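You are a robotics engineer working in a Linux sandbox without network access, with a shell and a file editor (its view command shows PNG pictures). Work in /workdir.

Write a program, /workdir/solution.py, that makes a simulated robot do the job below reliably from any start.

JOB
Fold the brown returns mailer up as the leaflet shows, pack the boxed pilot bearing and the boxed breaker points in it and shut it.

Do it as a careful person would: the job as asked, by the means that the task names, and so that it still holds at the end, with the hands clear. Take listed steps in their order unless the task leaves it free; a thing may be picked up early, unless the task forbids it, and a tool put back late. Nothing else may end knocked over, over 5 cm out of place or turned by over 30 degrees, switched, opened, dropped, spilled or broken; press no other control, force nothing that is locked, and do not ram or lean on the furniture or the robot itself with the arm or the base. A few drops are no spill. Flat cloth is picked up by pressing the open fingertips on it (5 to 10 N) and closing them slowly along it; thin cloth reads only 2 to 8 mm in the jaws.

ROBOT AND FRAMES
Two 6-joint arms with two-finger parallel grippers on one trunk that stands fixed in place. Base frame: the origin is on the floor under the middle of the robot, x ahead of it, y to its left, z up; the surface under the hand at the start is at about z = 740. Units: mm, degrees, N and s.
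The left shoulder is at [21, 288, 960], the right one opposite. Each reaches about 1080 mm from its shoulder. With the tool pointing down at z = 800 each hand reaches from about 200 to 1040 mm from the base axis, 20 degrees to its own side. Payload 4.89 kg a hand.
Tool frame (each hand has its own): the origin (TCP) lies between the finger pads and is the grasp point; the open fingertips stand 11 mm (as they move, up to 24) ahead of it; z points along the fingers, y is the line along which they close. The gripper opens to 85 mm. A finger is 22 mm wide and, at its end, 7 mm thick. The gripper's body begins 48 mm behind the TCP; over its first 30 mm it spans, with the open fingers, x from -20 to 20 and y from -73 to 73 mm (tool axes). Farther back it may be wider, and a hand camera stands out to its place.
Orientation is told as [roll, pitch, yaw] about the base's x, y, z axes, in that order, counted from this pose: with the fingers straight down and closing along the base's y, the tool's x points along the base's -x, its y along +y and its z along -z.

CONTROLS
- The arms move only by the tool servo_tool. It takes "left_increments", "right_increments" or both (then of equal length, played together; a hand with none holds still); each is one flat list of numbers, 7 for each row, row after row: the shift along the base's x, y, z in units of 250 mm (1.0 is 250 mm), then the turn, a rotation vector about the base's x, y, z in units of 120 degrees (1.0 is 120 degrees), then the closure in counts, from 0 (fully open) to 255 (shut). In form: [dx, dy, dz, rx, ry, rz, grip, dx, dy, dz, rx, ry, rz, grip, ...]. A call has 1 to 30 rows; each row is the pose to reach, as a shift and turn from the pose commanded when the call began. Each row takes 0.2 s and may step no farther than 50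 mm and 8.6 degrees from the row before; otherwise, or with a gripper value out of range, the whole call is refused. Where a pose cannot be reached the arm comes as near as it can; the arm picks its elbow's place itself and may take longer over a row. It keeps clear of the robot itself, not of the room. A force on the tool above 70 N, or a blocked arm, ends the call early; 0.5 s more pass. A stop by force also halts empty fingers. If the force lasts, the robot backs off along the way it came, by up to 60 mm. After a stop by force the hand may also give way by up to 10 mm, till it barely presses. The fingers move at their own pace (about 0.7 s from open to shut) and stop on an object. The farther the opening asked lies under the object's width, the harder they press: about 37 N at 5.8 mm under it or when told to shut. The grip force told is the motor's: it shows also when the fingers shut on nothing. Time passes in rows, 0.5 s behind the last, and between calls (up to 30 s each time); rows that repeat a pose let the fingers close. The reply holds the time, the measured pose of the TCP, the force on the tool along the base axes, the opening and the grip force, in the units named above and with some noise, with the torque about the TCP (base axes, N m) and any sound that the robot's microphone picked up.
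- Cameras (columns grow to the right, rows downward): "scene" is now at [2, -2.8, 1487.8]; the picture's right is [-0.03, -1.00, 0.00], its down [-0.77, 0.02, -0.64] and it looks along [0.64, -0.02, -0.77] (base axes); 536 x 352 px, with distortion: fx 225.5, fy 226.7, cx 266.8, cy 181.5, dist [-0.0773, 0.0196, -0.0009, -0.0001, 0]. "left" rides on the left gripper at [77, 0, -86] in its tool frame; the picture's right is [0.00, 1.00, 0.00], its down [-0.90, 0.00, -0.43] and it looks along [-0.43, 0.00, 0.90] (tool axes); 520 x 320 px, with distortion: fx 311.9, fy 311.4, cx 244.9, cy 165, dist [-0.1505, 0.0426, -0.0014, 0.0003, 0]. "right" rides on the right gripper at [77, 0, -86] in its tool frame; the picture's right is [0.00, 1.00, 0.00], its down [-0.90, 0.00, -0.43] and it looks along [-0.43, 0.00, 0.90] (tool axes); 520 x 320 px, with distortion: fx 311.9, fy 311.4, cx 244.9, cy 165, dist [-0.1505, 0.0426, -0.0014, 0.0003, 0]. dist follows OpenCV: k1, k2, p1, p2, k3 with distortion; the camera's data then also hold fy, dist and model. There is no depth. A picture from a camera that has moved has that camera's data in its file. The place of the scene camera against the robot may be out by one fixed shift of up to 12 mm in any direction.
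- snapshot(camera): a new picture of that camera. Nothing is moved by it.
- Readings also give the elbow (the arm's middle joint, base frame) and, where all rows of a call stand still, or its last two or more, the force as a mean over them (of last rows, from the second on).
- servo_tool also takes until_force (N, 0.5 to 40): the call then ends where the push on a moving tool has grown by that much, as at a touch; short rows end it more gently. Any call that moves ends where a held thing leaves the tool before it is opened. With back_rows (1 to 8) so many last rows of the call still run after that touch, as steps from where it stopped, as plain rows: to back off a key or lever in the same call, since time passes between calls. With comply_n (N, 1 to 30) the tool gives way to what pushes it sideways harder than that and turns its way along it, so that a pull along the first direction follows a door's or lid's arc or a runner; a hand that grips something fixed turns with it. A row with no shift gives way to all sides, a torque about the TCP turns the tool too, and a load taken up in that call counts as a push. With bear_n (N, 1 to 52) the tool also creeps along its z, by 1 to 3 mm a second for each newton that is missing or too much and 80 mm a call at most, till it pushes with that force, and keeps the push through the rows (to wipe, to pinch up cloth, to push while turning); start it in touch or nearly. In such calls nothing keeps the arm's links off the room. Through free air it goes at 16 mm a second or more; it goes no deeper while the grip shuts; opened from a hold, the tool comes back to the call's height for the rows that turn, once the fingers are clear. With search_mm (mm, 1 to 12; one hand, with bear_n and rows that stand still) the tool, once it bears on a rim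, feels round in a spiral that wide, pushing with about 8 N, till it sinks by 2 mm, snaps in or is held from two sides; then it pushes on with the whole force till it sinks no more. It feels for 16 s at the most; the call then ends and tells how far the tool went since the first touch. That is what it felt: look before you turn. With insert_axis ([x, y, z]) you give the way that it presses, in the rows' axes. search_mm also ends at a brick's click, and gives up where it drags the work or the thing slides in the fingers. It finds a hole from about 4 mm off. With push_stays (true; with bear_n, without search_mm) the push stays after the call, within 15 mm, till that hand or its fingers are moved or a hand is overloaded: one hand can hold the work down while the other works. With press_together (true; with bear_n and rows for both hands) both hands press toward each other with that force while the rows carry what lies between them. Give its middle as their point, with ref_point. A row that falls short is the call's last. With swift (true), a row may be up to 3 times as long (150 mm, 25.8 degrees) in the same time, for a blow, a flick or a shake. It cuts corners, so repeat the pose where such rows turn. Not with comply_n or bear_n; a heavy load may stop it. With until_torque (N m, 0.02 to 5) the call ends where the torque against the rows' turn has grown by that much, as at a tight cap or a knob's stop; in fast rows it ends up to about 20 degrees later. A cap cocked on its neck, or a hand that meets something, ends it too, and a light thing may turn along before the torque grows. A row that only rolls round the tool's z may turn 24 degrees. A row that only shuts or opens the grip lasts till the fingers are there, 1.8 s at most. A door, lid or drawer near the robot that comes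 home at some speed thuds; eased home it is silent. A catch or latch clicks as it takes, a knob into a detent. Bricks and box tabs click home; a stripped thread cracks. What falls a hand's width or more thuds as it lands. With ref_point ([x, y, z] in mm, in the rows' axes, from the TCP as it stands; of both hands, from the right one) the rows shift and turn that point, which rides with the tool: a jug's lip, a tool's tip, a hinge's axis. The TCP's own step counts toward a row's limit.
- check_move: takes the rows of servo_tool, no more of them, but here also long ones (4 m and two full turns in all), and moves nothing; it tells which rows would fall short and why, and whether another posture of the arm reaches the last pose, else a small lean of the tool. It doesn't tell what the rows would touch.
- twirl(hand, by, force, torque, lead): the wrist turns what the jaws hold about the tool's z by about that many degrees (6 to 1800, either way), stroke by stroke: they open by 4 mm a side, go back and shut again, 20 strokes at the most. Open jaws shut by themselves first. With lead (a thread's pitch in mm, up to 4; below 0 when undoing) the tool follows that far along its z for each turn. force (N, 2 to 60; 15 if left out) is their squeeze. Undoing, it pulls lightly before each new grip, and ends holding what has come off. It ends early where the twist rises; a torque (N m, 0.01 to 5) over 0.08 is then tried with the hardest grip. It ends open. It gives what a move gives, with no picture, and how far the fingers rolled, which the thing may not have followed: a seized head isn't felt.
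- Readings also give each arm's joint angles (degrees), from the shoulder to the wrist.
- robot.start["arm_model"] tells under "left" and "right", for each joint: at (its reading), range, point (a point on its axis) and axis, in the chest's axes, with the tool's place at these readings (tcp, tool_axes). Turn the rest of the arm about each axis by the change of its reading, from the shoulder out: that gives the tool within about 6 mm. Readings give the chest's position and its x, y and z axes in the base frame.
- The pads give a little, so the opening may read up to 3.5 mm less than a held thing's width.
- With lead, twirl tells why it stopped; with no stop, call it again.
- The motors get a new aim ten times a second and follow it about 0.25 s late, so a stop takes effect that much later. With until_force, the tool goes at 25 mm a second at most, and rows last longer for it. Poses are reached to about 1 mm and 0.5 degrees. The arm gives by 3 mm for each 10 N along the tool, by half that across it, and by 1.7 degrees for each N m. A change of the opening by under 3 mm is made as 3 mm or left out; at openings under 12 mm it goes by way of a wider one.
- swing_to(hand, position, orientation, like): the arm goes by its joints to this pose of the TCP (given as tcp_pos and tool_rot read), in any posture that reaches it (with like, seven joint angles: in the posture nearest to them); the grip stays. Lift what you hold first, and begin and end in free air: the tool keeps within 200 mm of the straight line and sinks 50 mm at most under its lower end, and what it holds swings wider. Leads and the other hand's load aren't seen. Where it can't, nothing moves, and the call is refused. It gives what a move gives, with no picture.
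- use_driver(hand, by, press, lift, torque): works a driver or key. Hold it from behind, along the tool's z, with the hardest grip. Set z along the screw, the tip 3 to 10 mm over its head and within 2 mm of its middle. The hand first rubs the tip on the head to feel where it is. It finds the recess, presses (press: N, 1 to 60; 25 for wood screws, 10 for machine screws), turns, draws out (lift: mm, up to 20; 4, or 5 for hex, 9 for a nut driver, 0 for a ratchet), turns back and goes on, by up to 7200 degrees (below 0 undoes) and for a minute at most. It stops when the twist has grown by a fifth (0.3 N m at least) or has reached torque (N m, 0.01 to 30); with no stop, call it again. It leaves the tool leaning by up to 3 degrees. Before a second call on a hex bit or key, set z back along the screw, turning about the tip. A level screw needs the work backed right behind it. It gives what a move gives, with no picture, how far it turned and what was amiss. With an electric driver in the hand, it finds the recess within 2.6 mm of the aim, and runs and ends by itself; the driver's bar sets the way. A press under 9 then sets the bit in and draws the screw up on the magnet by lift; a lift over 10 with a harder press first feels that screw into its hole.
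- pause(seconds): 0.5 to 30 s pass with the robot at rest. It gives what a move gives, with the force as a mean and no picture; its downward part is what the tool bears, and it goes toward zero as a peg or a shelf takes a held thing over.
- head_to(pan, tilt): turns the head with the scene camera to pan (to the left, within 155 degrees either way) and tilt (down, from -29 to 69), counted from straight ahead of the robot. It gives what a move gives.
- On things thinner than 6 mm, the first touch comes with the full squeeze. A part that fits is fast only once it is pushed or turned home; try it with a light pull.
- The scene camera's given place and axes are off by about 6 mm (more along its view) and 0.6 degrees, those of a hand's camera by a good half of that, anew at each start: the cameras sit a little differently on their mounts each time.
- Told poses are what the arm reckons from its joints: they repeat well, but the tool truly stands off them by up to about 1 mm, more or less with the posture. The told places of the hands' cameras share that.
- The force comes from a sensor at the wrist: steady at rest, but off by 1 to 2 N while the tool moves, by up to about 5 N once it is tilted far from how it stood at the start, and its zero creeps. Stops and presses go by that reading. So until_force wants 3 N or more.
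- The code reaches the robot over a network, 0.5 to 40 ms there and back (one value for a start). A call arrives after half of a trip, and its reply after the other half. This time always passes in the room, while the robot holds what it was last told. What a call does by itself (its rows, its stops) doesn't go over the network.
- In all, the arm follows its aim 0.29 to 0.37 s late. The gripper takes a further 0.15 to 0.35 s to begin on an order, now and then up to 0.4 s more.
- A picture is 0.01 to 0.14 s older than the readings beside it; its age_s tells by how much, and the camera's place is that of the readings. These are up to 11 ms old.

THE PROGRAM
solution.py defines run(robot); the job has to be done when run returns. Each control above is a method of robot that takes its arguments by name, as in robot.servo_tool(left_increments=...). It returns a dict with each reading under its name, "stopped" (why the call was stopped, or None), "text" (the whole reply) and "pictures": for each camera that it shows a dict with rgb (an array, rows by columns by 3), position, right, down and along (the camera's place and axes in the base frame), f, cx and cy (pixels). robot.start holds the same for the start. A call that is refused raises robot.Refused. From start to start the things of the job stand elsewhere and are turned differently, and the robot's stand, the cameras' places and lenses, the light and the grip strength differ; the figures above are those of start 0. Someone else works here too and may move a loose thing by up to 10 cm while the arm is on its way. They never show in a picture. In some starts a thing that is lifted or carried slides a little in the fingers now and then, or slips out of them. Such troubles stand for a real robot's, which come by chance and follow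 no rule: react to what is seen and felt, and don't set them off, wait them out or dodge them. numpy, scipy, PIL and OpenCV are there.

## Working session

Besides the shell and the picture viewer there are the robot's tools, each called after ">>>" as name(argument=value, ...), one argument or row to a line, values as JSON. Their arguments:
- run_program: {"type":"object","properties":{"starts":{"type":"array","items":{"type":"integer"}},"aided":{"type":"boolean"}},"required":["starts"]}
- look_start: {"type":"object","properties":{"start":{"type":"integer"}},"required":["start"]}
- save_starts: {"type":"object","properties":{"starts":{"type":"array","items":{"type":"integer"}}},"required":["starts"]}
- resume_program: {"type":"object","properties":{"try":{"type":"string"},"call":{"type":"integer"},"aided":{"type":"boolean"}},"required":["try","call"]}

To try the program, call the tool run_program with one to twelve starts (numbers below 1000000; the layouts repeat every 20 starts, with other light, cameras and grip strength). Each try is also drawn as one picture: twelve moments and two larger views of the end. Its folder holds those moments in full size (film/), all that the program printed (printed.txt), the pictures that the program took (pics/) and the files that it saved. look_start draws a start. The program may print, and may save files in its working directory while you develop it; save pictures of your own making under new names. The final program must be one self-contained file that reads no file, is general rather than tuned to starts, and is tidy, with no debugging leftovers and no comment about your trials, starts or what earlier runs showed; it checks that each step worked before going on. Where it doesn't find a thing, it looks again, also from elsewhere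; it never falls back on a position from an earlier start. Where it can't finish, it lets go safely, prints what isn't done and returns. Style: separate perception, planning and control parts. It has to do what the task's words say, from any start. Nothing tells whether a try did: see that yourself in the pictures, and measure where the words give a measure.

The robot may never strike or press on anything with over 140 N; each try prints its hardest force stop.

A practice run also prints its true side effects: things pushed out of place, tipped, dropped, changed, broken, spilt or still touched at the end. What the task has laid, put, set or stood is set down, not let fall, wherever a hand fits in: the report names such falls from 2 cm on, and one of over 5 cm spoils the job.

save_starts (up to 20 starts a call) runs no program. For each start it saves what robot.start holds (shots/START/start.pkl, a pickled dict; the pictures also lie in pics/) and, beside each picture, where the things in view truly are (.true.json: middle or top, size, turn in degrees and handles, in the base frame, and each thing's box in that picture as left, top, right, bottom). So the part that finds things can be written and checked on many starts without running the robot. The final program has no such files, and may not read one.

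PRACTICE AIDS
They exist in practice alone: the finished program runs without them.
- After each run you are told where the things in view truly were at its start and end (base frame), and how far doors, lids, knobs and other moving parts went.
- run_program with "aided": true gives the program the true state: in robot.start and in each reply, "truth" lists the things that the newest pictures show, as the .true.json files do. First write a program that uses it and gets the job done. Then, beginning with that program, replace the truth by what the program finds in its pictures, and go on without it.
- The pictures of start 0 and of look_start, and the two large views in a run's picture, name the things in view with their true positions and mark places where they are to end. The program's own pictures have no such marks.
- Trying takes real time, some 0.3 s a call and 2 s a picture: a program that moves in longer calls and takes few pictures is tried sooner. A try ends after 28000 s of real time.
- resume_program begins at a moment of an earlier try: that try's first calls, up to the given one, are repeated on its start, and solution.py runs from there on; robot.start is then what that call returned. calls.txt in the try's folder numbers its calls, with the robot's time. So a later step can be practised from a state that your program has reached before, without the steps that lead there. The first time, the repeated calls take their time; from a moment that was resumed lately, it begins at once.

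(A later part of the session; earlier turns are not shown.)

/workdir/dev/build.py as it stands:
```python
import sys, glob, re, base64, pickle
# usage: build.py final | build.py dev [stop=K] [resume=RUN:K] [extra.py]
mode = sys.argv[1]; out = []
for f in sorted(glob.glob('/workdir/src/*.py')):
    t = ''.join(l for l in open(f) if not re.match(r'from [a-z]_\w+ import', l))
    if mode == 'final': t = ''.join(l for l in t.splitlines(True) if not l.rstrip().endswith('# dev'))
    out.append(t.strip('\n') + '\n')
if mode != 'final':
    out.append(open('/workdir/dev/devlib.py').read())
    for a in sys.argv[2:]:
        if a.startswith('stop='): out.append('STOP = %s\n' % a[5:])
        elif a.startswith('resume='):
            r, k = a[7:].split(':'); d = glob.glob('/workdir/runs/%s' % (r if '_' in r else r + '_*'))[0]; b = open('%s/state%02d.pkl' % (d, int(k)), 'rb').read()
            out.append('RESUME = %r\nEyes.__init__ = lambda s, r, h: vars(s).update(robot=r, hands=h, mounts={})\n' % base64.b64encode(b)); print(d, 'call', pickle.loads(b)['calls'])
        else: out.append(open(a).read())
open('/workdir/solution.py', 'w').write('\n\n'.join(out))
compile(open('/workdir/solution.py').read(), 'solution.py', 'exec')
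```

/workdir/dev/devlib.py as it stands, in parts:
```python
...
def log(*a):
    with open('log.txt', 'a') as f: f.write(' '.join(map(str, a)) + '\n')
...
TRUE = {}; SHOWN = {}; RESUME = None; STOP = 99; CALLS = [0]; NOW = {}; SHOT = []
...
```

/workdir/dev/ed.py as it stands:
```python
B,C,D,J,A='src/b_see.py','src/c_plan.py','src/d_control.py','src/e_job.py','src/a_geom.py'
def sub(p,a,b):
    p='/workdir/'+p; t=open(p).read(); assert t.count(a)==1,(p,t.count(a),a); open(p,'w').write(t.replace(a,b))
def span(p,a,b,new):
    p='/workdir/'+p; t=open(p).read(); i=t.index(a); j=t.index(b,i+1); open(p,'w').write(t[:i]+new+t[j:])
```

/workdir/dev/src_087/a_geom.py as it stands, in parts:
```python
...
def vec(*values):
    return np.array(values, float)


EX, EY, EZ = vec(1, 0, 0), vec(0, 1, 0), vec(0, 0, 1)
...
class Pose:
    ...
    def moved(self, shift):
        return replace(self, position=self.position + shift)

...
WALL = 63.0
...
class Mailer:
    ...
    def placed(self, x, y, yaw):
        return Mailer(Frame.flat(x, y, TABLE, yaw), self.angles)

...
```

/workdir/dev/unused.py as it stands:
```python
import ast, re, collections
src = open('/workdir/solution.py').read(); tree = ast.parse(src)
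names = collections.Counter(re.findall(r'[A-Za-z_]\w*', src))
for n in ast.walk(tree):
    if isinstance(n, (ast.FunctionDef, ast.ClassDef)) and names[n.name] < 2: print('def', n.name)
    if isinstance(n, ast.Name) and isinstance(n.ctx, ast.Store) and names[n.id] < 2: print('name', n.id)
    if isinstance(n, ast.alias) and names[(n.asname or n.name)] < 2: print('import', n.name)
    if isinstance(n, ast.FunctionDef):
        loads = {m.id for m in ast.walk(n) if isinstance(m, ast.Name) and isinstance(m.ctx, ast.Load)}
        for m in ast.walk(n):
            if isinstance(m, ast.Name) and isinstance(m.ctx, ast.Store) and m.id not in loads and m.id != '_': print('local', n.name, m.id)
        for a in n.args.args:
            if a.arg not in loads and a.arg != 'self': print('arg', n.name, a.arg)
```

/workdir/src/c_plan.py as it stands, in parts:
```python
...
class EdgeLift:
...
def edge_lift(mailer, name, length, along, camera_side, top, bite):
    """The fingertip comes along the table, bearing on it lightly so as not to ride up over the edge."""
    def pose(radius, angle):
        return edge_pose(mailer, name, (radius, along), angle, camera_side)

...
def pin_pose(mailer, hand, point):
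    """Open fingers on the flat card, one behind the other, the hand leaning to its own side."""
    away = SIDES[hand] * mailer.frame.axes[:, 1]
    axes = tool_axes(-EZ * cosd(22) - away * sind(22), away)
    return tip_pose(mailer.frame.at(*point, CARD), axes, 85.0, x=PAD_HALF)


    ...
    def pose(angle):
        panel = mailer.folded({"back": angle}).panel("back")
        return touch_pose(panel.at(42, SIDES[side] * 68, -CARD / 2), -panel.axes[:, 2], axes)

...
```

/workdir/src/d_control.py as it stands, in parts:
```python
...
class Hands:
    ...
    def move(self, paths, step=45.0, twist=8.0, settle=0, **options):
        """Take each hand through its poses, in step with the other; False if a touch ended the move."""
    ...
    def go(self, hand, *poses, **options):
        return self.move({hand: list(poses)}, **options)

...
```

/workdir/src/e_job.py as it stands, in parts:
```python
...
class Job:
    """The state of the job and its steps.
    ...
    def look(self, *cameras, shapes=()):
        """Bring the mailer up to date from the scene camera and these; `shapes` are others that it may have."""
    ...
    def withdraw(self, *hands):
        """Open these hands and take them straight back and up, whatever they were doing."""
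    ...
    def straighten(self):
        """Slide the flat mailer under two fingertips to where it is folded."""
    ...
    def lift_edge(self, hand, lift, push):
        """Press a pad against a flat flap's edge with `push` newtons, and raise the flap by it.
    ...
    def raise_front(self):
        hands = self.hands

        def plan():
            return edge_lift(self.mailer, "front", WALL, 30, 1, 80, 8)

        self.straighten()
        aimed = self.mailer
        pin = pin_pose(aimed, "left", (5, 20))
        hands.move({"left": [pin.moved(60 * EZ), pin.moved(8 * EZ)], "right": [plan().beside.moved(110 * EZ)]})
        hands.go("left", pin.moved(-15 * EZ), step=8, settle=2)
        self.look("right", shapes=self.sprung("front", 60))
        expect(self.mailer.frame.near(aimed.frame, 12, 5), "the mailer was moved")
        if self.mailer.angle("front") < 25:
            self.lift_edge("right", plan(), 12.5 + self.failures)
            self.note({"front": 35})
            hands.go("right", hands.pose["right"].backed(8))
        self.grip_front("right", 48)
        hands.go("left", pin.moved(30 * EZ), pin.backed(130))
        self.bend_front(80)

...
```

```bash
cd /workdir && cat > dev/x_lift2.py <<'EOF'
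RNG = np.random.default_rng(2)
def trial(J, push, press):
    H = J.hands; t = TRUE['@brown returns mailer']; err = RNG.normal(-0.5, 1.2)
    m = J.mailer.placed(*(vec(*t['centre'][:2]) + RNG.normal(0, 1, 2)), t['yaw'] + 90 + err); pin = pin_pose(m, 'left', (5, 20))
    lift = edge_lift(m, 'front', WALL, 30, 1, 15, 8)
    lift = replace(lift, release=[lift.lift[-1]])
    H.move({'left': [pin.moved(8 * EZ)], 'right': [lift.beside.moved(20 * EZ)]})
    H.go('left', pin.moved(-press * EZ), step=8, settle=2)
    J.lift_edge('right', lift, push)
    log('T p%.0f/%d %s err %+.1f' % (push, press, 'ok' if TRUE['front'] > 6 else 'SLIP', err))
    p = H.pose['right']
    H.move({'right': [p.moved(18 * lift.outward), p.moved(18 * lift.outward + 12 * EZ)], 'left': [pin.moved(-press * EZ), pin.moved(8 * EZ)]}, step=9)
def raise_front(J):
    H = J.hands
    for _ in range(2):
        J.straighten()
        pin = pin_pose(J.mailer, 'left', (5, 20))
        H.move({'left': [pin.moved(60 * EZ), pin.moved(8 * EZ)], 'right': [edge_lift(J.mailer, 'front', WALL, 30, 1, 15, 8).beside.moved(110 * EZ)]})
        J.look('right')
        for k in range(6):
            trial(J, 11, 15); trial(J, 13, 15); trial(J, 12, 20)
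        J.withdraw('left', 'right'); t = TRUE['@brown returns mailer']; J.mailer = J.mailer.placed(*t['centre'][:2], t['yaw'] + 90)
Job.raise_front = raise_front
EOF
python3 dev/build.py dev stop=3 dev/x_lift2.py
```

```text
(no output)
```

>>> run_program(
  starts=[143,247,174,117],
  aided=true,
)

```text
start 143: the program ran to its end; ended at 559 s after 422 calls; force stops 0; side effects: none; picture: runs/094_start143/film.png
truly, at the start (base frame, mm): brown returns mailer middle [626.0, 154.0, 741.0], turned -73.0 degrees; boxed pilot bearing middle [664.0, 433.0, 749.0], turned -121.0 degrees; brown returns mailer inside top [630.0, 155.0, 743.0], turned -73.0 degrees; boxed breaker points middle [645.0, -235.0, 749.0], turned 106.0 degrees; brown returns mailer left inner wall middle [571.0, 334.0, 741.0], turned to -0.0 degrees (shut 90.0, open 0.0); brown returns mailer left wall top middle [581.0, 302.0, 741.0], turned to -0.0 degrees (shut 90.0, open 0.0); brown returns mailer left outer wall middle [591.0, 269.0, 741.0], turned to -0.0 degrees (shut 90.0, open 0.0); brown returns mailer left back ear middle [673.0, 281.0, 741.0], turned to 0.0 degrees (shut 90.0, open 0.0); brown returns mailer left front ear middle [517.0, 233.0, 741.0], turned to -0.0 degrees (shut 90.0, open 0.0); brown returns mailer left lid wing middle [754.0, 298.0, 741.0], turned to 0.0 degrees (shut 90.0, open 0.0); brown returns mailer back wall middle [706.0, 178.0, 741.0], turned to -0.0 degrees (shut 90.0, open 0.0); brown returns mailer front wall middle [547.0, 130.0, 741.0], turned to 0.0 degrees (shut 90.0, open 0.0); brown returns mailer lid middle [783.0, 202.0, 741.0], turned to -0.0 degrees (shut 90.0, open 0.0); brown returns mailer right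 inner wall middle [681.0, -27.0, 741.0], turned to -0.0 degrees (shut 90.0, open 0.0); brown returns mailer right front ear middle [579.0, 27.0, 741.0], turned to -0.0 degrees (shut 90.0, open 0.0); brown returns mailer right wall top middle [671.0, 6.0, 741.0], turned to -0.0 degrees (shut 90.0, open 0.0)
truly, at the end (base frame, mm): brown returns mailer middle [653.0, 4.0, 742.0], turned -79.0 degrees; boxed pilot bearing middle [664.0, 433.0, 749.0], turned -121.0 degrees; brown returns mailer inside top [656.0, 5.0, 743.0], turned -79.0 degrees; boxed breaker points middle [681.0, -307.0, 749.0], turned 106.0 degrees; brown returns mailer left front ear middle [552.0, 94.0, 742.0], turned to 1.1 degrees (shut 90.0, open 0.0); brown returns mailer right front ear middle [594.0, -117.0, 742.0], turned to 0.4 degrees (shut 90.0, open 0.0); brown returns mailer left wall top middle [622.0, 156.0, 742.0], turned to -0.1 degrees (shut 90.0, open 0.0); brown returns mailer left inner wall middle [616.0, 190.0, 742.0], turned to -0.1 degrees (shut 90.0, open 0.0); brown returns mailer left outer wall middle [629.0, 122.0, 742.0], turned to 0.3 degrees (shut 90.0, open 0.0); brown returns mailer right wall top middle [683.0, -147.0, 742.0], turned to -0.1 degrees (shut 90.0, open 0.0); brown returns mailer right outer wall middle [676.0, -113.0, 742.0], turned to 0.5 degrees (shut 90.0, open 0.0); brown returns mailer front wall middle [571.0, -12.0, 742.0], turned to 0.0 degrees (shut 90.0, open 0.0); brown returns mailer right inner wall middle [689.0, -181.0, 742.0], turned to -0.1 degrees (shut 90.0, open 0.0); brown returns mailer left back ear middle [711.0, 126.0, 742.0], turned to 1.4 degrees (shut 90.0, open 0.0); brown returns mailer right back ear middle [754.0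, -85.0, 742.0], turned to 0.5 degrees (shut 90.0, open 0.0); brown returns mailer back wall middle [734.0, 21.0, 742.0], turned to 0.0 degrees (shut 90.0, open 0.0)
truly, parts that move: brown returns mailer left inner wall turns from 90 (shut) to 0 (open) degrees: -0 at the start, -0.2 to 0.1 on the way, -0.1 at the end; brown returns mailer left wall top turns from 90 (shut) to 0 (open) degrees: -0 at the start, -0.1 to 0.9 on the way, -0.1 at the end; brown returns mailer left outer wall turns from 90 (shut) to 0 (open) degrees: -0 at the start, -0 to 0.9 on the way, 0.3 at the end; brown returns mailer left back ear turns from 90 (shut) to 0 (open) degrees: 0 at the start, 0 to 1.4 on the way, 1.4 at the end; brown returns mailer left front ear turns from 90 (shut) to 0 (open) degrees: -0 at the start, -0 to 1.1 on the way, 1.1 at the end; brown returns mailer left lid wing turns from 90 (shut) to 0 (open) degrees: 0 at the start, 0 to 0.4 on the way, 0.3 at the end; brown returns mailer back wall turns from 90 (shut) to 0 (open) degrees: -0 at the start, -0 to 0.1 on the way, 0 at the end; brown returns mailer front wall turns from 90 (shut) to 0 (open) degrees: 0 at the start, 0 to 13.1 on the way, 0 at the end
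The mailer is folded, packed and shut.

start 247: the program ran to its end; ended at 556 s after 415 calls; force stops 0; side effects: none; picture: runs/094_start247/film.png
truly, at the start (base frame, mm): brown returns mailer middle [607.0, 46.0, 741.0], turned -78.0 degrees; boxed pilot bearing middle [665.0, 317.0, 749.0], turned 128.0 degrees; brown returns mailer inside top [611.0, 47.0, 743.0], turned -78.0 degrees; boxed breaker points middle [635.0, -292.0, 749.0], turned -62.0 degrees; brown returns mailer left inner wall middle [568.0, 231.0, 741.0], turned to -0.0 degrees (shut 90.0, open 0.0); brown returns mailer left wall top middle [575.0, 198.0, 741.0], turned to -0.0 degrees (shut 90.0, open 0.0); brown returns mailer left outer wall middle [582.0, 164.0, 741.0], turned to -0.0 degrees (shut 90.0, open 0.0); brown returns mailer left back ear middle [665.0, 168.0, 741.0], turned to 0.0 degrees (shut 90.0, open 0.0); brown returns mailer left front ear middle [505.0, 135.0, 741.0], turned to -0.0 degrees (shut 90.0, open 0.0); brown returns mailer left lid wing middle [747.0, 178.0, 741.0], turned to 0.0 degrees (shut 90.0, open 0.0); brown returns mailer right inner wall middle [645.0, -138.0, 741.0], turned to -0.0 degrees (shut 90.0, open 0.0); brown returns mailer right wall top middle [638.0, -105.0, 741.0], turned to -0.0 degrees (shut 90.0, open 0.0); brown returns mailer right front ear middle [549.0, -75.0, 741.0], turned to -0.0 degrees (shut 90.0, open 0.0); brown returns mailer right outer wall middle [631.0, -71.0, 741.0], turned to -0.0 degrees (shut 90.0, open 0.0); brown returns mailer back wall middle [688.0, 63.0, 741.0], turned to -0.0 degrees (shut 90.0, open 0.0); brown returns mailer front wall middle [526.0, 30.0, 741.0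], turned to 0.0 degrees (shut 90.0, open 0.0)
truly, at the end (base frame, mm): brown returns mailer middle [652.0, 5.0, 742.0], turned -79.0 degrees; boxed pilot bearing middle [665.0, 317.0, 749.0], turned 128.0 degrees; brown returns mailer inside top [655.0, 5.0, 743.0], turned -79.0 degrees; boxed breaker points middle [680.0, -305.0, 749.0], turned -62.0 degrees; brown returns mailer left front ear middle [551.0, 95.0, 742.0], turned to 1.2 degrees (shut 90.0, open 0.0); brown returns mailer right front ear middle [592.0, -116.0, 742.0], turned to 0.1 degrees (shut 90.0, open 0.0); brown returns mailer left wall top middle [622.0, 157.0, 742.0], turned to -0.1 degrees (shut 90.0, open 0.0); brown returns mailer left inner wall middle [616.0, 190.0, 742.0], turned to -0.1 degrees (shut 90.0, open 0.0); brown returns mailer left outer wall middle [629.0, 122.0, 742.0], turned to 0.4 degrees (shut 90.0, open 0.0); brown returns mailer right wall top middle [681.0, -147.0, 742.0], turned to -0.1 degrees (shut 90.0, open 0.0); brown returns mailer right outer wall middle [674.0, -113.0, 742.0], turned to 0.2 degrees (shut 90.0, open 0.0); brown returns mailer front wall middle [570.0, -11.0, 742.0], turned to 0.0 degrees (shut 90.0, open 0.0); brown returns mailer right inner wall middle [687.0, -181.0, 742.0], turned to -0.1 degrees (shut 90.0, open 0.0); brown returns mailer left back ear middle [711.0, 126.0, 742.0], turned to 1.1 degrees (shut 90.0, open 0.0); brown returns mailer right back ear middle [752.0, -85.0, 742.0], turned to 0.1 degrees (shut 90.0, open 0.0); brown returns mailer back wall middle [733.0, 20.0, 742.0], turned to 0.1 degrees (shut 90.0, open 0.0)
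truly, parts that move: brown returns mailer left inner wall turns from 90 (shut) to 0 (open) degrees: -0 at the start, -0.2 to 0.1 on the way, -0.1 at the end; brown returns mailer left wall top turns from 90 (shut) to 0 (open) degrees: -0 at the start, -0.1 to 0.7 on the way, -0.1 at the end; brown returns mailer left outer wall turns from 90 (shut) to 0 (open) degrees: -0 at the start, -0 to 0.9 on the way, 0.4 at the end; brown returns mailer left back ear turns from 90 (shut) to 0 (open) degrees: 0 at the start, 0 to 1.1 on the way, 1.1 at the end; brown returns mailer left front ear turns from 90 (shut) to 0 (open) degrees: -0 at the start, -0 to 1.2 on the way, 1.2 at the end; brown returns mailer left lid wing turns from 90 (shut) to 0 (open) degrees: 0 at the start, 0 to 0 on the way, 0 at the end; brown returns mailer right inner wall turns from 90 (shut) to 0 (open) degrees: -0 at the start, -0.1 to -0 on the way, -0.1 at the end; brown returns mailer right wall top turns from 90 (shut) to 0 (open) degrees: -0 at the start, -0.1 to 0.6 on the way, -0.1 at the end
The mailer is folded, packed and shut.

start 174: the program ran to its end; ended at 894 s after 658 calls; force stops 1, the hardest at 70 N; side effects: none; picture: runs/094_start174/film.png
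truly, at the start (base frame, mm): brown returns mailer middle [492.0, 24.0, 741.0], turned -108.0 degrees; boxed pilot bearing middle [566.0, 336.0, 749.0], turned 123.0 degrees; brown returns mailer inside top [496.0, 23.0, 743.0], turned -108.0 degrees; boxed breaker points middle [625.0, -239.0, 749.0], turned -26.0 degrees; brown returns mailer right lid wing middle [616.0, -122.0, 741.0], turned to 0.0 degrees (shut 90.0, open 0.0); brown returns mailer left inner wall middle [551.0, 204.0, 741.0], turned to -0.0 degrees (shut 90.0, open 0.0); brown returns mailer left wall top middle [540.0, 171.0, 741.0], turned to -0.0 degrees (shut 90.0, open 0.0); brown returns mailer left outer wall middle [529.0, 138.0, 741.0], turned to -0.0 degrees (shut 90.0, open 0.0); brown returns mailer right back ear middle [536.0, -103.0, 741.0], turned to 0.0 degrees (shut 90.0, open 0.0); brown returns mailer left back ear middle [603.0, 101.0, 741.0], turned to 0.0 degrees (shut 90.0, open 0.0); brown returns mailer tuck flap middle [722.0, -51.0, 741.0], turned to -0.0 degrees (shut 90.0, open 0.0); brown returns mailer left front ear middle [448.0, 152.0, 741.0], turned to -0.0 degrees (shut 90.0, open 0.0); brown returns mailer lid middle [648.0, -27.0, 741.0], turned to -0.0 degrees (shut 90.0, open 0.0); brown returns mailer left lid wing middle [679.0, 68.0, 741.0], turned to 0.0 degrees (shut 90.0, open 0.0); brown returns mailer right inner wall middle [433.0, -155.0, 741.0], turned to -0.0 degrees (shut 90.0, open 0.0); brown returns mailer right wall top middle [443.0, -123.0, 741.0], turned to -0.0 degrees (shut 90.0, open 0.0)
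truly, at the end (base frame, mm): brown returns mailer middle [590.0, 1.0, 742.0], turned -80.0 degrees; boxed pilot bearing middle [573.0, 436.0, 749.0], turned 122.0 degrees; brown returns mailer inside top [594.0, 2.0, 743.0], turned -80.0 degrees; boxed breaker points middle [681.0, -306.0, 749.0], turned -27.0 degrees; brown returns mailer left front ear middle [491.0, 93.0, 742.0], turned to 1.1 degrees (shut 90.0, open 0.0); brown returns mailer right front ear middle [527.0, -119.0, 742.0], turned to 0.1 degrees (shut 90.0, open 0.0); brown returns mailer left wall top middle [564.0, 154.0, 742.0], turned to 0.4 degrees (shut 90.0, open 0.0); brown returns mailer left inner wall middle [558.0, 187.0, 743.0], turned to -0.2 degrees (shut 90.0, open 0.0); brown returns mailer left outer wall middle [569.0, 119.0, 742.0], turned to 0.5 degrees (shut 90.0, open 0.0); brown returns mailer right wall top middle [616.0, -152.0, 742.0], turned to 0.1 degrees (shut 90.0, open 0.0); brown returns mailer right outer wall middle [610.0, -117.0, 742.0], turned to 0.7 degrees (shut 90.0, open 0.0); brown returns mailer right inner wall middle [621.0, -185.0, 743.0], turned to -0.1 degrees (shut 90.0, open 0.0); brown returns mailer front wall middle [508.0, -13.0, 742.0], turned to 0.0 degrees (shut 90.0, open 0.0); brown returns mailer left back ear middle [652.0, 121.0, 742.0], turned to 1.1 degrees (shut 90.0, open 0.0); brown returns mailer right back ear middle [688.0, -91.0, 742.0], turned to 0.1 degrees (shut 90.0, open 0.0); brown returns mailer back wall middle [672.0, 15.0, 742.0], turned to 0.0 degrees (shut 90.0, open 0.0)
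truly, parts that move: brown returns mailer right lid wing turns from 90 (shut) to 0 (open) degrees: 0 at the start, 0 to 0 on the way, 0 at the end; brown returns mailer left inner wall turns from 90 (shut) to 0 (open) degrees: -0 at the start, -0.2 to -0 on the way, -0.2 at the end; brown returns mailer left wall top turns from 90 (shut) to 0 (open) degrees: -0 at the start, -0 to 1.1 on the way, 0.4 at the end; brown returns mailer left outer wall turns from 90 (shut) to 0 (open) degrees: -0 at the start, -0 to 0.9 on the way, 0.5 at the end; brown returns mailer right back ear turns from 90 (shut) to 0 (open) degrees: 0 at the start, 0 to 0.1 on the way, 0.1 at the end; brown returns mailer left back ear turns from 90 (shut) to 0 (open) degrees: 0 at the start, 0 to 1.2 on the way, 1.1 at the end; brown returns mailer tuck flap turns from 90 (shut) to 0 (open) degrees: -0 at the start, -0 to -0 on the way, -0 at the end; brown returns mailer left front ear turns from 90 (shut) to 0 (open) degrees: -0 at the start, -0 to 1.1 on the way, 1.1 at the end
Could not raise the front wall: a move was cut short (stopped in row 2 (left hand): the force on the tool passed its limit at 70 N (the readings are from after the stop); the commanded pose is now the measured one)
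The mailer is folded, packed and shut.

start 117: the program ran to its end; ended at 562 s after 407 calls; force stops 0; side effects: none; picture: runs/094_start117/film.png
truly, at the start (base frame, mm): brown returns mailer middle [659.0, -85.0, 741.0], turned -87.0 degrees; boxed pilot bearing middle [654.0, 281.0, 749.0], turned 104.0 degrees; brown returns mailer inside top [663.0, -85.0, 743.0], turned -87.0 degrees; boxed breaker points middle [731.0, -444.0, 749.0], turned 55.0 degrees; brown returns mailer right front ear middle [583.0, -197.0, 741.0], turned to -0.0 degrees (shut 90.0, open 0.0); brown returns mailer left inner wall middle [650.0, 103.0, 741.0], turned to -0.0 degrees (shut 90.0, open 0.0); brown returns mailer right inner wall middle [668.0, -274.0, 741.0], turned to -0.0 degrees (shut 90.0, open 0.0); brown returns mailer right wall top middle [666.0, -240.0, 741.0], turned to -0.0 degrees (shut 90.0, open 0.0); brown returns mailer right outer wall middle [665.0, -205.0, 741.0], turned to -0.0 degrees (shut 90.0, open 0.0); brown returns mailer left wall top middle [651.0, 69.0, 741.0], turned to -0.0 degrees (shut 90.0, open 0.0); brown returns mailer left outer wall middle [653.0, 35.0, 741.0], turned to -0.0 degrees (shut 90.0, open 0.0); brown returns mailer front wall middle [576.0, -89.0, 741.0], turned to 0.0 degrees (shut 90.0, open 0.0); brown returns mailer left back ear middle [735.0, 26.0, 741.0], turned to 0.0 degrees (shut 90.0, open 0.0); brown returns mailer left front ear middle [572.0, 18.0, 741.0], turned to -0.0 degrees (shut 90.0, open 0.0); brown returns mailer left lid wing middle [818.0, 23.0, 741.0], turned to 0.0 degrees (shut 90.0, open 0.0); brown returns mailer right back ear middle [746.0, -189.0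, 741.0], turned to 0.0 degrees (shut 90.0, open 0.0)
truly, at the end (base frame, mm): brown returns mailer middle [651.0, 3.0, 742.0], turned -80.0 degrees; boxed pilot bearing middle [681.0, 305.0, 749.0], turned 105.0 degrees; brown returns mailer inside top [655.0, 4.0, 743.0], turned -80.0 degrees; boxed breaker points middle [731.0, -444.0, 749.0], turned 55.0 degrees; brown returns mailer left front ear middle [553.0, 95.0, 742.0], turned to 1.4 degrees (shut 90.0, open 0.0); brown returns mailer right front ear middle [590.0, -117.0, 742.0], turned to 0.1 degrees (shut 90.0, open 0.0); brown returns mailer left wall top middle [625.0, 156.0, 742.0], turned to 0.1 degrees (shut 90.0, open 0.0); brown returns mailer left inner wall middle [619.0, 189.0, 742.0], turned to -0.1 degrees (shut 90.0, open 0.0); brown returns mailer left outer wall middle [631.0, 121.0, 742.0], turned to 0.4 degrees (shut 90.0, open 0.0); brown returns mailer right wall top middle [678.0, -150.0, 742.0], turned to -0.1 degrees (shut 90.0, open 0.0); brown returns mailer right outer wall middle [672.0, -115.0, 742.0], turned to 0.3 degrees (shut 90.0, open 0.0); brown returns mailer right inner wall middle [684.0, -183.0, 742.0], turned to -0.1 degrees (shut 90.0, open 0.0); brown returns mailer front wall middle [570.0, -11.0, 742.0], turned to 0.0 degrees (shut 90.0, open 0.0); brown returns mailer left back ear middle [713.0, 123.0, 742.0], turned to 1.1 degrees (shut 90.0, open 0.0); brown returns mailer right back ear middle [750.0, -89.0, 742.0], turned to 0.1 degrees (shut 90.0, open 0.0); brown returns mailer back wall middle [733.0, 17.0, 742.0], turned to 0.0 degrees (shut 90.0, open 0.0)
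truly, parts that move: brown returns mailer right front ear turns from 90 (shut) to 0 (open) degrees: -0 at the start, -0 to 0.1 on the way, 0.1 at the end; brown returns mailer left inner wall turns from 90 (shut) to 0 (open) degrees: -0 at the start, -0.1 to 0.1 on the way, -0.1 at the end; brown returns mailer right inner wall turns from 90 (shut) to 0 (open) degrees: -0 at the start, -0.1 to -0 on the way, -0.1 at the end; brown returns mailer right wall top turns from 90 (shut) to 0 (open) degrees: -0 at the start, -0.1 to 0.6 on the way, -0.1 at the end; brown returns mailer right outer wall turns from 90 (shut) to 0 (open) degrees: -0 at the start, -0 to 0.6 on the way, 0.3 at the end; brown returns mailer left wall top turns from 90 (shut) to 0 (open) degrees: -0 at the start, -0.1 to 1.2 on the way, 0.1 at the end; brown returns mailer left outer wall turns from 90 (shut) to 0 (open) degrees: -0 at the start, -0 to 0.9 on the way, 0.4 at the end; brown returns mailer front wall turns from 90 (shut) to 0 (open) degrees: 0 at the start, 0 to 13 on the way, 0 at the end
The mailer is folded, packed and shut.
```

```bash
cd /workdir && cp dev/final_087.py solution.py; cat runs/094_start*/log.txt | grep "^T " | awk '{n[$2]++; if($3=="SLIP") s[$2]++} END{for(k in n) print k, s[k]+0 "/" n[k]}' | sort; grep -h -B3 "^T .*SLIP" runs/094_start*/log.txt | tr -s ' ' | cut -c1-130; grep -B5 -A16 '!! time_s' runs/094_start174/log.txt | tr -s ' ' | cut -c1-140
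```

```text
p11/15 5/55
p12/20 0/54
p13/15 0/55
 bite 1.8 off 1 d 1.3 s 2.0 t176 L[-3,1,30] w85.7 R[-9,0,4] w62.8 | 634 -2 741 y5 t0
 bite 0.4 off 2 d 2.4 s 2.0 t177 L[-2,2,30] w85.7 R[-10,-3,4] w63.2 | 634 -2 741 y5 t0
 lifted t178 L[-1,1,28] w86.1 R[1,-1,0] w60.5 | 636 -1 741 y5 t0
T p11/15 SLIP err -2.5
--
 bite -3.5 off 2 d 0.0 s 0.0 t257 L[-2,3,28] w86.0 R[-14,-4,5] w62.4 front=0 | 648 4 741 y10 t0
 bite 0.9 off 2 d -2.2 s 0.0 t259 L[-2,3,28] w86.0 R[-10,-3,6] w62.0 | 648 4 741 y10 t0
 lifted t260 L[-2,3,29] w86.0 R[0,0,-1] w60.0 | 648 4 741 y10 t0
T p11/15 SLIP err +0.7
--
 bite 1.0 off 11 d 2.0 s 0.9 t171 L[-2,2,28] w85.4 R[-11,0,5] w61.2 | 634 5 741 y7 t0
 bite 1.1 off 2 d 2.0 s 2.4 t172 L[-2,2,28] w85.4 R[-11,-1,5] w61.2 | 635 5 741 y7 t0
 lifted t173 L[-1,2,28] w86.2 R[-1,0,0] w59.7 | 636 6 741 y8 t0
T p11/15 SLIP err -2.5
--
 bite 0.5 off 6 d 0.0 s 1.5 t429 L[-2,2,30] w86.2 R[-11,-1,4] w62.0 | 633 1 741 y7 t0
 bite 0.4 off 2 d 0.0 s 2.4 t430 L[-2,2,30] w86.2 R[-11,-2,5] w62.0 | 633 1 741 y7 t0
 lifted t432 L[-2,2,31] w86.2 R[-1,1,0] w60.5 | 633 1 741 y7 t0
T p11/15 SLIP err -1.3
--
T p12/20 ok err -0.3
 bite 1.0 off -1 d 0.0 s 0.0 t469 L[-2,3,29] w86.2 R[-10,-2,4] w62.0 front=0 | 639 2 741 y9 t0
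 lifted t470 L[-2,3,30] w86.2 R[-1,1,0] w60.8 | 640 2 741 y9 t0
T p11/15 SLIP err +1.2
 bite 1.3 off 5 d 0.0 s 0.0 t342 L[-3,1,32] w86.1 R[-13,-2,6] w62.7 front=0 | 564 0 741 y3 t0
 bite 1.2 off 1 d 0.0 s 0.7 t344 L[-2,1,32] w85.5 R[-13,0,6] w62.7 | 564 0 741 y3 t0
 lifted t345 L[-1,2,32] w86.1 R[-8,-2,-2] w61.5 front=13 | 565 0 741 y3 t0
T p13/15 ok err -0.2
 bite -0.5 off -2 d 0.0 s 0.0 t355 L[-5,-1,43] w86.1 R[-14,-2,5] w62.7 front=0 | 565 0 741 y3 t0
 !! time_s: 355.6
left_tcp_pos: [571.9, 14.2, 757.3]
left_tool_rot: [-0.1, -22.0, -86.5]
left_wrist_force: [0.6, 1.3, 2.7]
left_torque: [-0.01, -0.01, 0.03]
left_grip_width: 85.5
left_grip_force: 0.4
left_joint angles: [18.9, 38.5, 0.0, 107.6, 154.8, 69.7, -66.1]
left_elbow: [307.9, 328.1, 1291.9]
right_tcp_pos: [484.7, -35.4, 760.3]
right_tool_rot: [-3.0, 0.1, 93.5]
right_wrist_force: [1.1, -1.1, 2.9]
right_torque: [-0.05, 0.12, 0.05]
right_grip_width: 60.3
right_grip_force: 0.2
right_joint angles: [29.2, 32.0, 0.0, 113.5, 148.1, 91.4, -64.3]
right_elbow: [253.0, -304.0, 1319.9]
```

```bash
cd /workdir && python3 - <<'EOF'
import sys; sys.path.insert(0,'dev')
from ed import *
sub(J,'12.5 + self.failures','13.5 + self.failures')
EOF
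python3 dev/build.py final && cp solution.py dev/final_095.py && cp -r src dev/src_095 && python3 dev/unused.py; awk 'length>120' solution.py; diff dev/final_087.py solution.py
```

```text
local search_mailer row
local search_mailer row
814c814
<     """Raising a flat flap by the friction of one pad on its edge."""
---
>     """Raising a flat flap by the friction of one pad, which bites on its edge at `spot`."""
816a817
>     spot: np.ndarray
821a823,827
>     def corrected(self, poses, deeper, swing):
>         """These poses for a bite that is so much deeper, and swung about the upright through the spot."""
>         rotation, spot = turn(EZ, swing), self.spot - deeper * self.outward
>         return [Pose(spot + rotation @ (p.position - self.spot), rotation @ p.axes, p.opening) for p in poses]
> 
823a830,831
>     """The fingertip comes along the table, bearing on it lightly so as not to ride up over the edge."""
> 
827c835
<     rest = rest_angle(top)
---
>     rest, flat = rest_angle(top), mailer.folded({name: 0.0}).panel(name)
829,831c837,840
<         outward=mailer.folded({name: 0.0}).panel(name).axes[:, 0],
<         beside=pose(length + 9, 0).moved(-1.0 * EZ),
<         bite=pose(length - bite, 0).moved(-0.5 * EZ),
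---
>         outward=flat.axes[:, 0],
>         spot=flat.at(length - bite, along, -CARD / 2),
>         beside=pose(length + 9, 0).moved(-2.5 * EZ),
>         bite=pose(length - bite, 0).moved(-2.0 * EZ),
1137a1147,1150
>     def torque(self, hand, lever):
>         """The torque on the tool in N mm, about the point that lies at `lever` from the TCP."""
>         return 1000 * vec(*self.reading[hand + "_torque"]) - np.cross(lever, self.force(hand))
> 
1231c1244,1245
< EDGE_STIFFNESS = 1.4  # N for each mm that a pad bites on a flap's edge
---
> EDGE_STIFFNESS = 1.6  # N for each mm that a pad bites on a flap's edge
> PAD_SWING = 0.14  # degrees of swing that shift the push on such a pad by a millimetre
1505,1506c1519,1523
<         """Press a pad against a flat flap's edge with `push` newtons, and raise the flap by it."""
<         hands, deeper = self.hands, 0.0
---
>         """Press a pad against a flat flap's edge with `push` newtons, and raise the flap by it.
> 
>         A pad that bears with one corner slips off, so it is first swung till it feels the push near its middle.
>         """
>         hands, lever, deeper, swing = self.hands, lift.spot - lift.bite.position, 0.0, 0.0
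1509,1513c1526,1536
<         idle = hands.force(hand)
<         hands.go(hand, lift.bite, step=5, settle=2)
<         for _ in range(3):
<             missing = push - (hands.force(hand) - idle) @ lift.outward
<             if -2.5 < missing < 0.5:
---
>         idle_force, idle_torque = hands.force(hand), hands.torque(hand, lever)
>         for _ in range(7):
>             bite = deeper, swing
>             hands.go(hand, *lift.corrected([lift.bite], *bite), step=5, settle=2)
>             missing = push - (hands.force(hand) - idle_force) @ lift.outward
>             off_middle = (hands.torque(hand, lever) - idle_torque)[2] / push
>             if abs(missing) > 1.5:
>                 deeper = np.clip(deeper + missing / EDGE_STIFFNESS, -4.0, 7.0)
>             if abs(off_middle) > 4:
>                 swing += np.clip(off_middle * PAD_SWING, -1.5, 1.5)
>             if bite == (deeper, swing):
1515,1516d1537
<             deeper = np.clip(deeper + missing / EDGE_STIFFNESS, -4.0, 7.0)
<             hands.go(hand, lift.bite.moved(-deeper * lift.outward), step=5, settle=2)
1518,1519c1539,1540
<         hands.go(hand, *[pose.moved(-deeper * lift.outward) for pose in lift.lift], step=9)
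<         hands.go(hand, *[pose.moved(-deeper * lift.outward) for pose in lift.release], step=12)
---
>         hands.go(hand, *lift.corrected(lift.lift, *bite), step=9)
>         hands.go(hand, *lift.corrected(lift.release, *bite), step=12)
1535c1556
<             self.lift_edge("right", plan(), 13.0 + 1.5 * self.failures)
---
>             self.lift_edge("right", plan(), 13.5 + self.failures)
1579c1600
<             self.lift_edge("left", plan(), 9.5 + 1.5 * self.failures)
---
>             self.lift_edge("left", plan(), 9.5 + self.failures)
```

>>> run_program(
  starts=[256,257,258,259,260,261,262,263,264,265,266,267],
)

```text
start 256: the program ran to its end; ended at 515 s after 337 calls; force stops 0; side effects: none; picture: runs/095_start256/film.png
truly, at the start (base frame, mm): brown returns mailer middle [495.0, 93.0, 741.0], turned -110.0 degrees; boxed pilot bearing middle [621.0, 462.0, 749.0], turned 70.0 degrees; brown returns mailer inside top [499.0, 92.0, 743.0], turned -110.0 degrees; boxed breaker points middle [625.0, -217.0, 749.0], turned -151.0 degrees; brown returns mailer right back ear middle [535.0, -36.0, 741.0], turned to 0.0 degrees (shut 90.0, open 0.0); brown returns mailer right lid wing middle [616.0, -57.0, 741.0], turned to 0.0 degrees (shut 90.0, open 0.0); brown returns mailer right wall top middle [442.0, -53.0, 741.0], turned to -0.0 degrees (shut 90.0, open 0.0); brown returns mailer right inner wall middle [431.0, -85.0, 741.0], turned to -0.0 degrees (shut 90.0, open 0.0); brown returns mailer right outer wall middle [454.0, -20.0, 741.0], turned to -0.0 degrees (shut 90.0, open 0.0); brown returns mailer left inner wall middle [559.0, 271.0, 741.0], turned to -0.0 degrees (shut 90.0, open 0.0); brown returns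 mailer back wall middle [573.0, 65.0, 741.0], turned to -0.0 degrees (shut 90.0, open 0.0); brown returns mailer lid middle [650.0, 37.0, 741.0], turned to -0.0 degrees (shut 90.0, open 0.0); brown returns mailer left wall top middle [547.0, 239.0, 741.0], turned to -0.0 degrees (shut 90.0, open 0.0); brown returns mailer tuck flap middle [723.0, 11.0, 741.0], turned to -0.0 degrees (shut 90.0, open 0.0); brown returns mailer right front ear middle [382.0, 19.0, 741.0], turned to -0.0 degrees (shut 90.0, open 0.0); brown returns mailer left back ear middle [608.0, 167.0, 741.0], turned to 0.0 degrees (shut 90.0, open 0.0)
truly, at the end (base frame, mm): brown returns mailer left wall top middle [569.0, 91.0, 804.0], turned to 92.3 degrees (shut 90.0, open 0.0); brown returns mailer right wall top middle [572.0, -80.0, 804.0], turned to 92.2 degrees (shut 90.0, open 0.0); brown returns mailer left lid wing middle [570.0, 82.0, 779.0], turned to 90.3 degrees (shut 90.0, open 0.0); brown returns mailer right lid wing middle [573.0, -72.0, 779.0], turned to 89.2 degrees (shut 90.0, open 0.0); brown returns mailer left outer wall middle [569.0, 94.0, 773.0], turned to 89.6 degrees (shut 90.0, open 0.0); brown returns mailer right outer wall middle [572.0, -83.0, 773.0], turned to 89.6 degrees (shut 90.0, open 0.0); brown returns mailer left inner wall middle [569.0, 87.0, 774.0], turned to 87.1 degrees (shut 90.0, open 0.0); brown returns mailer right inner wall middle [572.0, -76.0, 774.0], turned to 87.2 degrees (shut 90.0, open 0.0); brown returns mailer lid middle [571.0, 5.0, 802.0], turned to 91.5 degrees (shut 90.0, open 0.0); brown returns mailer back wall middle [621.0, 6.0, 773.0], turned to 91.1 degrees (shut 90.0, open 0.0); brown returns mailer front wall middle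 [518.0, 4.0, 773.0], turned to 89.2 degrees (shut 90.0, open 0.0); mailer leaflet middle [972.0, 115.0, 873.0], turned -100.0 degrees
truly, parts that move: brown returns mailer right back ear turns from 90 (shut) to 0 (open) degrees: 0 at the start, -57.8 to 161.4 on the way, 89.4 at the end; brown returns mailer right lid wing turns from 90 (shut) to 0 (open) degrees: 0 at the start, 0 to 166.9 on the way, 89.2 at the end; brown returns mailer right wall top turns from 90 (shut) to 0 (open) degrees: -0 at the start, -0 to 98.7 on the way, 92.2 at the end; brown returns mailer right inner wall turns from 90 (shut) to 0 (open) degrees: -0 at the start, -0.2 to 109.4 on the way, 87.2 at the end; brown returns mailer right outer wall turns from 90 (shut) to 0 (open) degrees: -0 at the start, -0 to 90.4 on the way, 89.6 at the end; brown returns mailer left inner wall turns from 90 (shut) to 0 (open) degrees: -0 at the start, -0 to 109.6 on the way, 87.1 at the end; brown returns mailer back wall turns from 90 (shut) to 0 (open) degrees: -0 at the start, -0 to 156.1 on the way, 91.1 at the end; brown returns mailer lid turns from 90 (shut) to 0 (open) degrees: -0 at the start, -31.7 to 91.5 on the way, 91.5 at the end
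Could not pack the boxed pilot bearing: the boxed pilot bearing is not in the box
Could not pack the boxed breaker points: the boxed breaker points does not stay in view
The mailer is folded, packed and shut.

start 257: the program ran to its end; ended at 471 s after 278 calls; force stops 0; side effects: none; picture: runs/095_start257/film.png
truly, at the start (base frame, mm): brown returns mailer middle [659.0, -85.0, 741.0], turned -87.0 degrees; boxed pilot bearing middle [653.0, 281.0, 749.0], turned 104.0 degrees; brown returns mailer inside top [663.0, -85.0, 743.0], turned -87.0 degrees; boxed breaker points middle [731.0, -443.0, 749.0], turned 55.0 degrees; brown returns mailer left front ear middle [572.0, 18.0, 741.0], turned to -0.0 degrees (shut 90.0, open 0.0); brown returns mailer left inner wall middle [650.0, 104.0, 741.0], turned to -0.0 degrees (shut 90.0, open 0.0); brown returns mailer left wall top middle [651.0, 70.0, 741.0], turned to -0.0 degrees (shut 90.0, open 0.0); brown returns mailer left outer wall middle [653.0, 35.0, 741.0], turned to -0.0 degrees (shut 90.0, open 0.0); brown returns mailer front wall middle [576.0, -89.0, 741.0], turned to 0.0 degrees (shut 90.0, open 0.0); brown returns mailer left back ear middle [735.0, 26.0, 741.0], turned to 0.0 degrees (shut 90.0, open 0.0); brown returns mailer right front ear middle [583.0, -196.0, 741.0], turned to -0.0 degrees (shut 90.0, open 0.0); brown returns mailer right inner wall middle [668.0, -274.0, 741.0], turned to -0.0 degrees (shut 90.0, open 0.0); brown returns mailer right wall top middle [666.0, -240.0, 741.0], turned to -0.0 degrees (shut 90.0, open 0.0); brown returns mailer right outer wall middle [665.0, -205.0, 741.0], turned to -0.0 degrees (shut 90.0, open 0.0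); brown returns mailer back wall middle [742.0, -81.0, 741.0], turned to -0.0 degrees (shut 90.0, open 0.0); brown returns mailer left lid wing middle [818.0, 23.0, 741.0], turned to 0.0 degrees (shut 90.0, open 0.0)
truly, at the end (base frame, mm): brown returns mailer left wall top middle [579.0, 87.0, 804.0], turned to 92.1 degrees (shut 90.0, open 0.0); brown returns mailer right wall top middle [571.0, -83.0, 804.0], turned to 90.8 degrees (shut 90.0, open 0.0); brown returns mailer left lid wing middle [580.0, 79.0, 779.0], turned to 89.7 degrees (shut 90.0, open 0.0); brown returns mailer right lid wing middle [573.0, -75.0, 779.0], turned to 89.3 degrees (shut 90.0, open 0.0); brown returns mailer left outer wall middle [579.0, 91.0, 773.0], turned to 89.6 degrees (shut 90.0, open 0.0); brown returns mailer right outer wall middle [571.0, -86.0, 773.0], turned to 89.6 degrees (shut 90.0, open 0.0); brown returns mailer left inner wall middle [579.0, 84.0, 774.0], turned to 87.3 degrees (shut 90.0, open 0.0); brown returns mailer right inner wall middle [572.0, -79.0, 774.0], turned to 88.6 degrees (shut 90.0, open 0.0); brown returns mailer lid middle [576.0, 2.0, 802.0], turned to 91.5 degrees (shut 90.0, open 0.0); brown returns mailer back wall middle [626.0, 0.0, 773.0], turned to 91.1 degrees (shut 90.0, open 0.0); brown returns mailer front wall middle [523.0, 5.0, 773.0], turned to 89.3 degrees (shut 90.0, open 0.0); mailer leaflet middle [1058.0, -105.0, 873.0], turned -81.0 degrees
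truly, parts that move: brown returns mailer left front ear turns from 90 (shut) to 0 (open) degrees: -0 at the start, -0 to 166.5 on the way, 89.4 at the end; brown returns mailer left inner wall turns from 90 (shut) to 0 (open) degrees: -0 at the start, -0 to 109 on the way, 87.3 at the end; brown returns mailer left wall top turns from 90 (shut) to 0 (open) degrees: -0 at the start, -0 to 98.2 on the way, 92.1 at the end; brown returns mailer left outer wall turns from 90 (shut) to 0 (open) degrees: -0 at the start, -0 to 90.4 on the way, 89.6 at the end; brown returns mailer front wall turns from 90 (shut) to 0 (open) degrees: 0 at the start, 0 to 90 on the way, 89.3 at the end; brown returns mailer left back ear turns from 90 (shut) to 0 (open) degrees: 0 at the start, -51.4 to 164.9 on the way, 89.4 at the end; brown returns mailer right front ear turns from 90 (shut) to 0 (open) degrees: -0 at the start, -0 to 169.7 on the way, 89.4 at the end; brown returns mailer right inner wall turns from 90 (shut) to 0 (open) degrees: -0 at the start, -0.3 to 109.8 on the way, 88.6 at the end
The mailer is folded, packed and shut.

start 258: the program ran to its end; ended at 488 s after 287 calls; force stops 0; side effects: none; picture: runs/095_start258/film.png
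truly, at the start (base frame, mm): brown returns mailer middle [579.0, -6.0, 741.0], turned -78.0 degrees; boxed pilot bearing middle [692.0, 248.0, 749.0], turned -22.0 degrees; brown returns mailer inside top [583.0, -5.0, 743.0], turned -78.0 degrees; boxed breaker points middle [616.0, -333.0, 749.0], turned 131.0 degrees; brown returns mailer right inner wall middle [619.0, -191.0, 741.0], turned to -0.0 degrees (shut 90.0, open 0.0); brown returns mailer right wall top middle [612.0, -157.0, 741.0], turned to -0.0 degrees (shut 90.0, open 0.0); brown returns mailer right front ear middle [522.0, -128.0, 741.0], turned to -0.0 degrees (shut 90.0, open 0.0); brown returns mailer right outer wall middle [605.0, -123.0, 741.0], turned to -0.0 degrees (shut 90.0, open 0.0); brown returns mailer left lid wing middle [719.0, 126.0, 741.0], turned to 0.0 degrees (shut 90.0, open 0.0); brown returns mailer left back ear middle [636.0, 116.0, 741.0], turned to 0.0 degrees (shut 90.0, open 0.0); brown returns mailer left inner wall middle [539.0, 179.0, 741.0], turned to -0.0 degrees (shut 90.0, open 0.0); brown returns mailer left wall top middle [547.0, 145.0, 741.0], turned to -0.0 degrees (shut 90.0, open 0.0); brown returns mailer left outer wall middle [554.0, 111.0, 741.0], turned to -0.0 degrees (shut 90.0, open 0.0); brown returns mailer right back ear middle [682.0, -94.0, 741.0], turned to 0.0 degrees (shut 90.0, open 0.0); brown returns mailer lid middle [740.0, 29.0, 741.0], turned to -0.0 degrees (shut 90.0, open 0.0); brown returns mailer back wall middle [661.0, 12.0, 741.0], turned to -0.0 degrees (shut 90.0, open 0.0)
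truly, at the end (base frame, mm): brown returns mailer right wall top middle [572.0, -86.0, 804.0], turned to 91.4 degrees (shut 90.0, open 0.0); brown returns mailer left wall top middle [579.0, 84.0, 804.0], turned to 92.1 degrees (shut 90.0, open 0.0); brown returns mailer left lid wing middle [581.0, 76.0, 779.0], turned to 90.4 degrees (shut 90.0, open 0.0); brown returns mailer right lid wing middle [574.0, -78.0, 779.0], turned to 89.6 degrees (shut 90.0, open 0.0); brown returns mailer right outer wall middle [572.0, -90.0, 773.0], turned to 89.6 degrees (shut 90.0, open 0.0); brown returns mailer left outer wall middle [579.0, 87.0, 773.0], turned to 89.6 degrees (shut 90.0, open 0.0); brown returns mailer right inner wall middle [572.0, -82.0, 774.0], turned to 88.0 degrees (shut 90.0, open 0.0); brown returns mailer left inner wall middle [579.0, 80.0, 774.0], turned to 87.3 degrees (shut 90.0, open 0.0); brown returns mailer lid middle [576.0, -1.0, 802.0], turned to 91.5 degrees (shut 90.0, open 0.0); brown returns mailer back wall middle [627.0, -3.0, 773.0], turned to 91.1 degrees (shut 90.0, open 0.0); brown returns mailer front wall middle [524.0, 1.0, 773.0], turned to 89.3 degrees (shut 90.0, open 0.0); mailer leaflet middle [1004.0, 51.0, 873.0], turned -92.0 degrees
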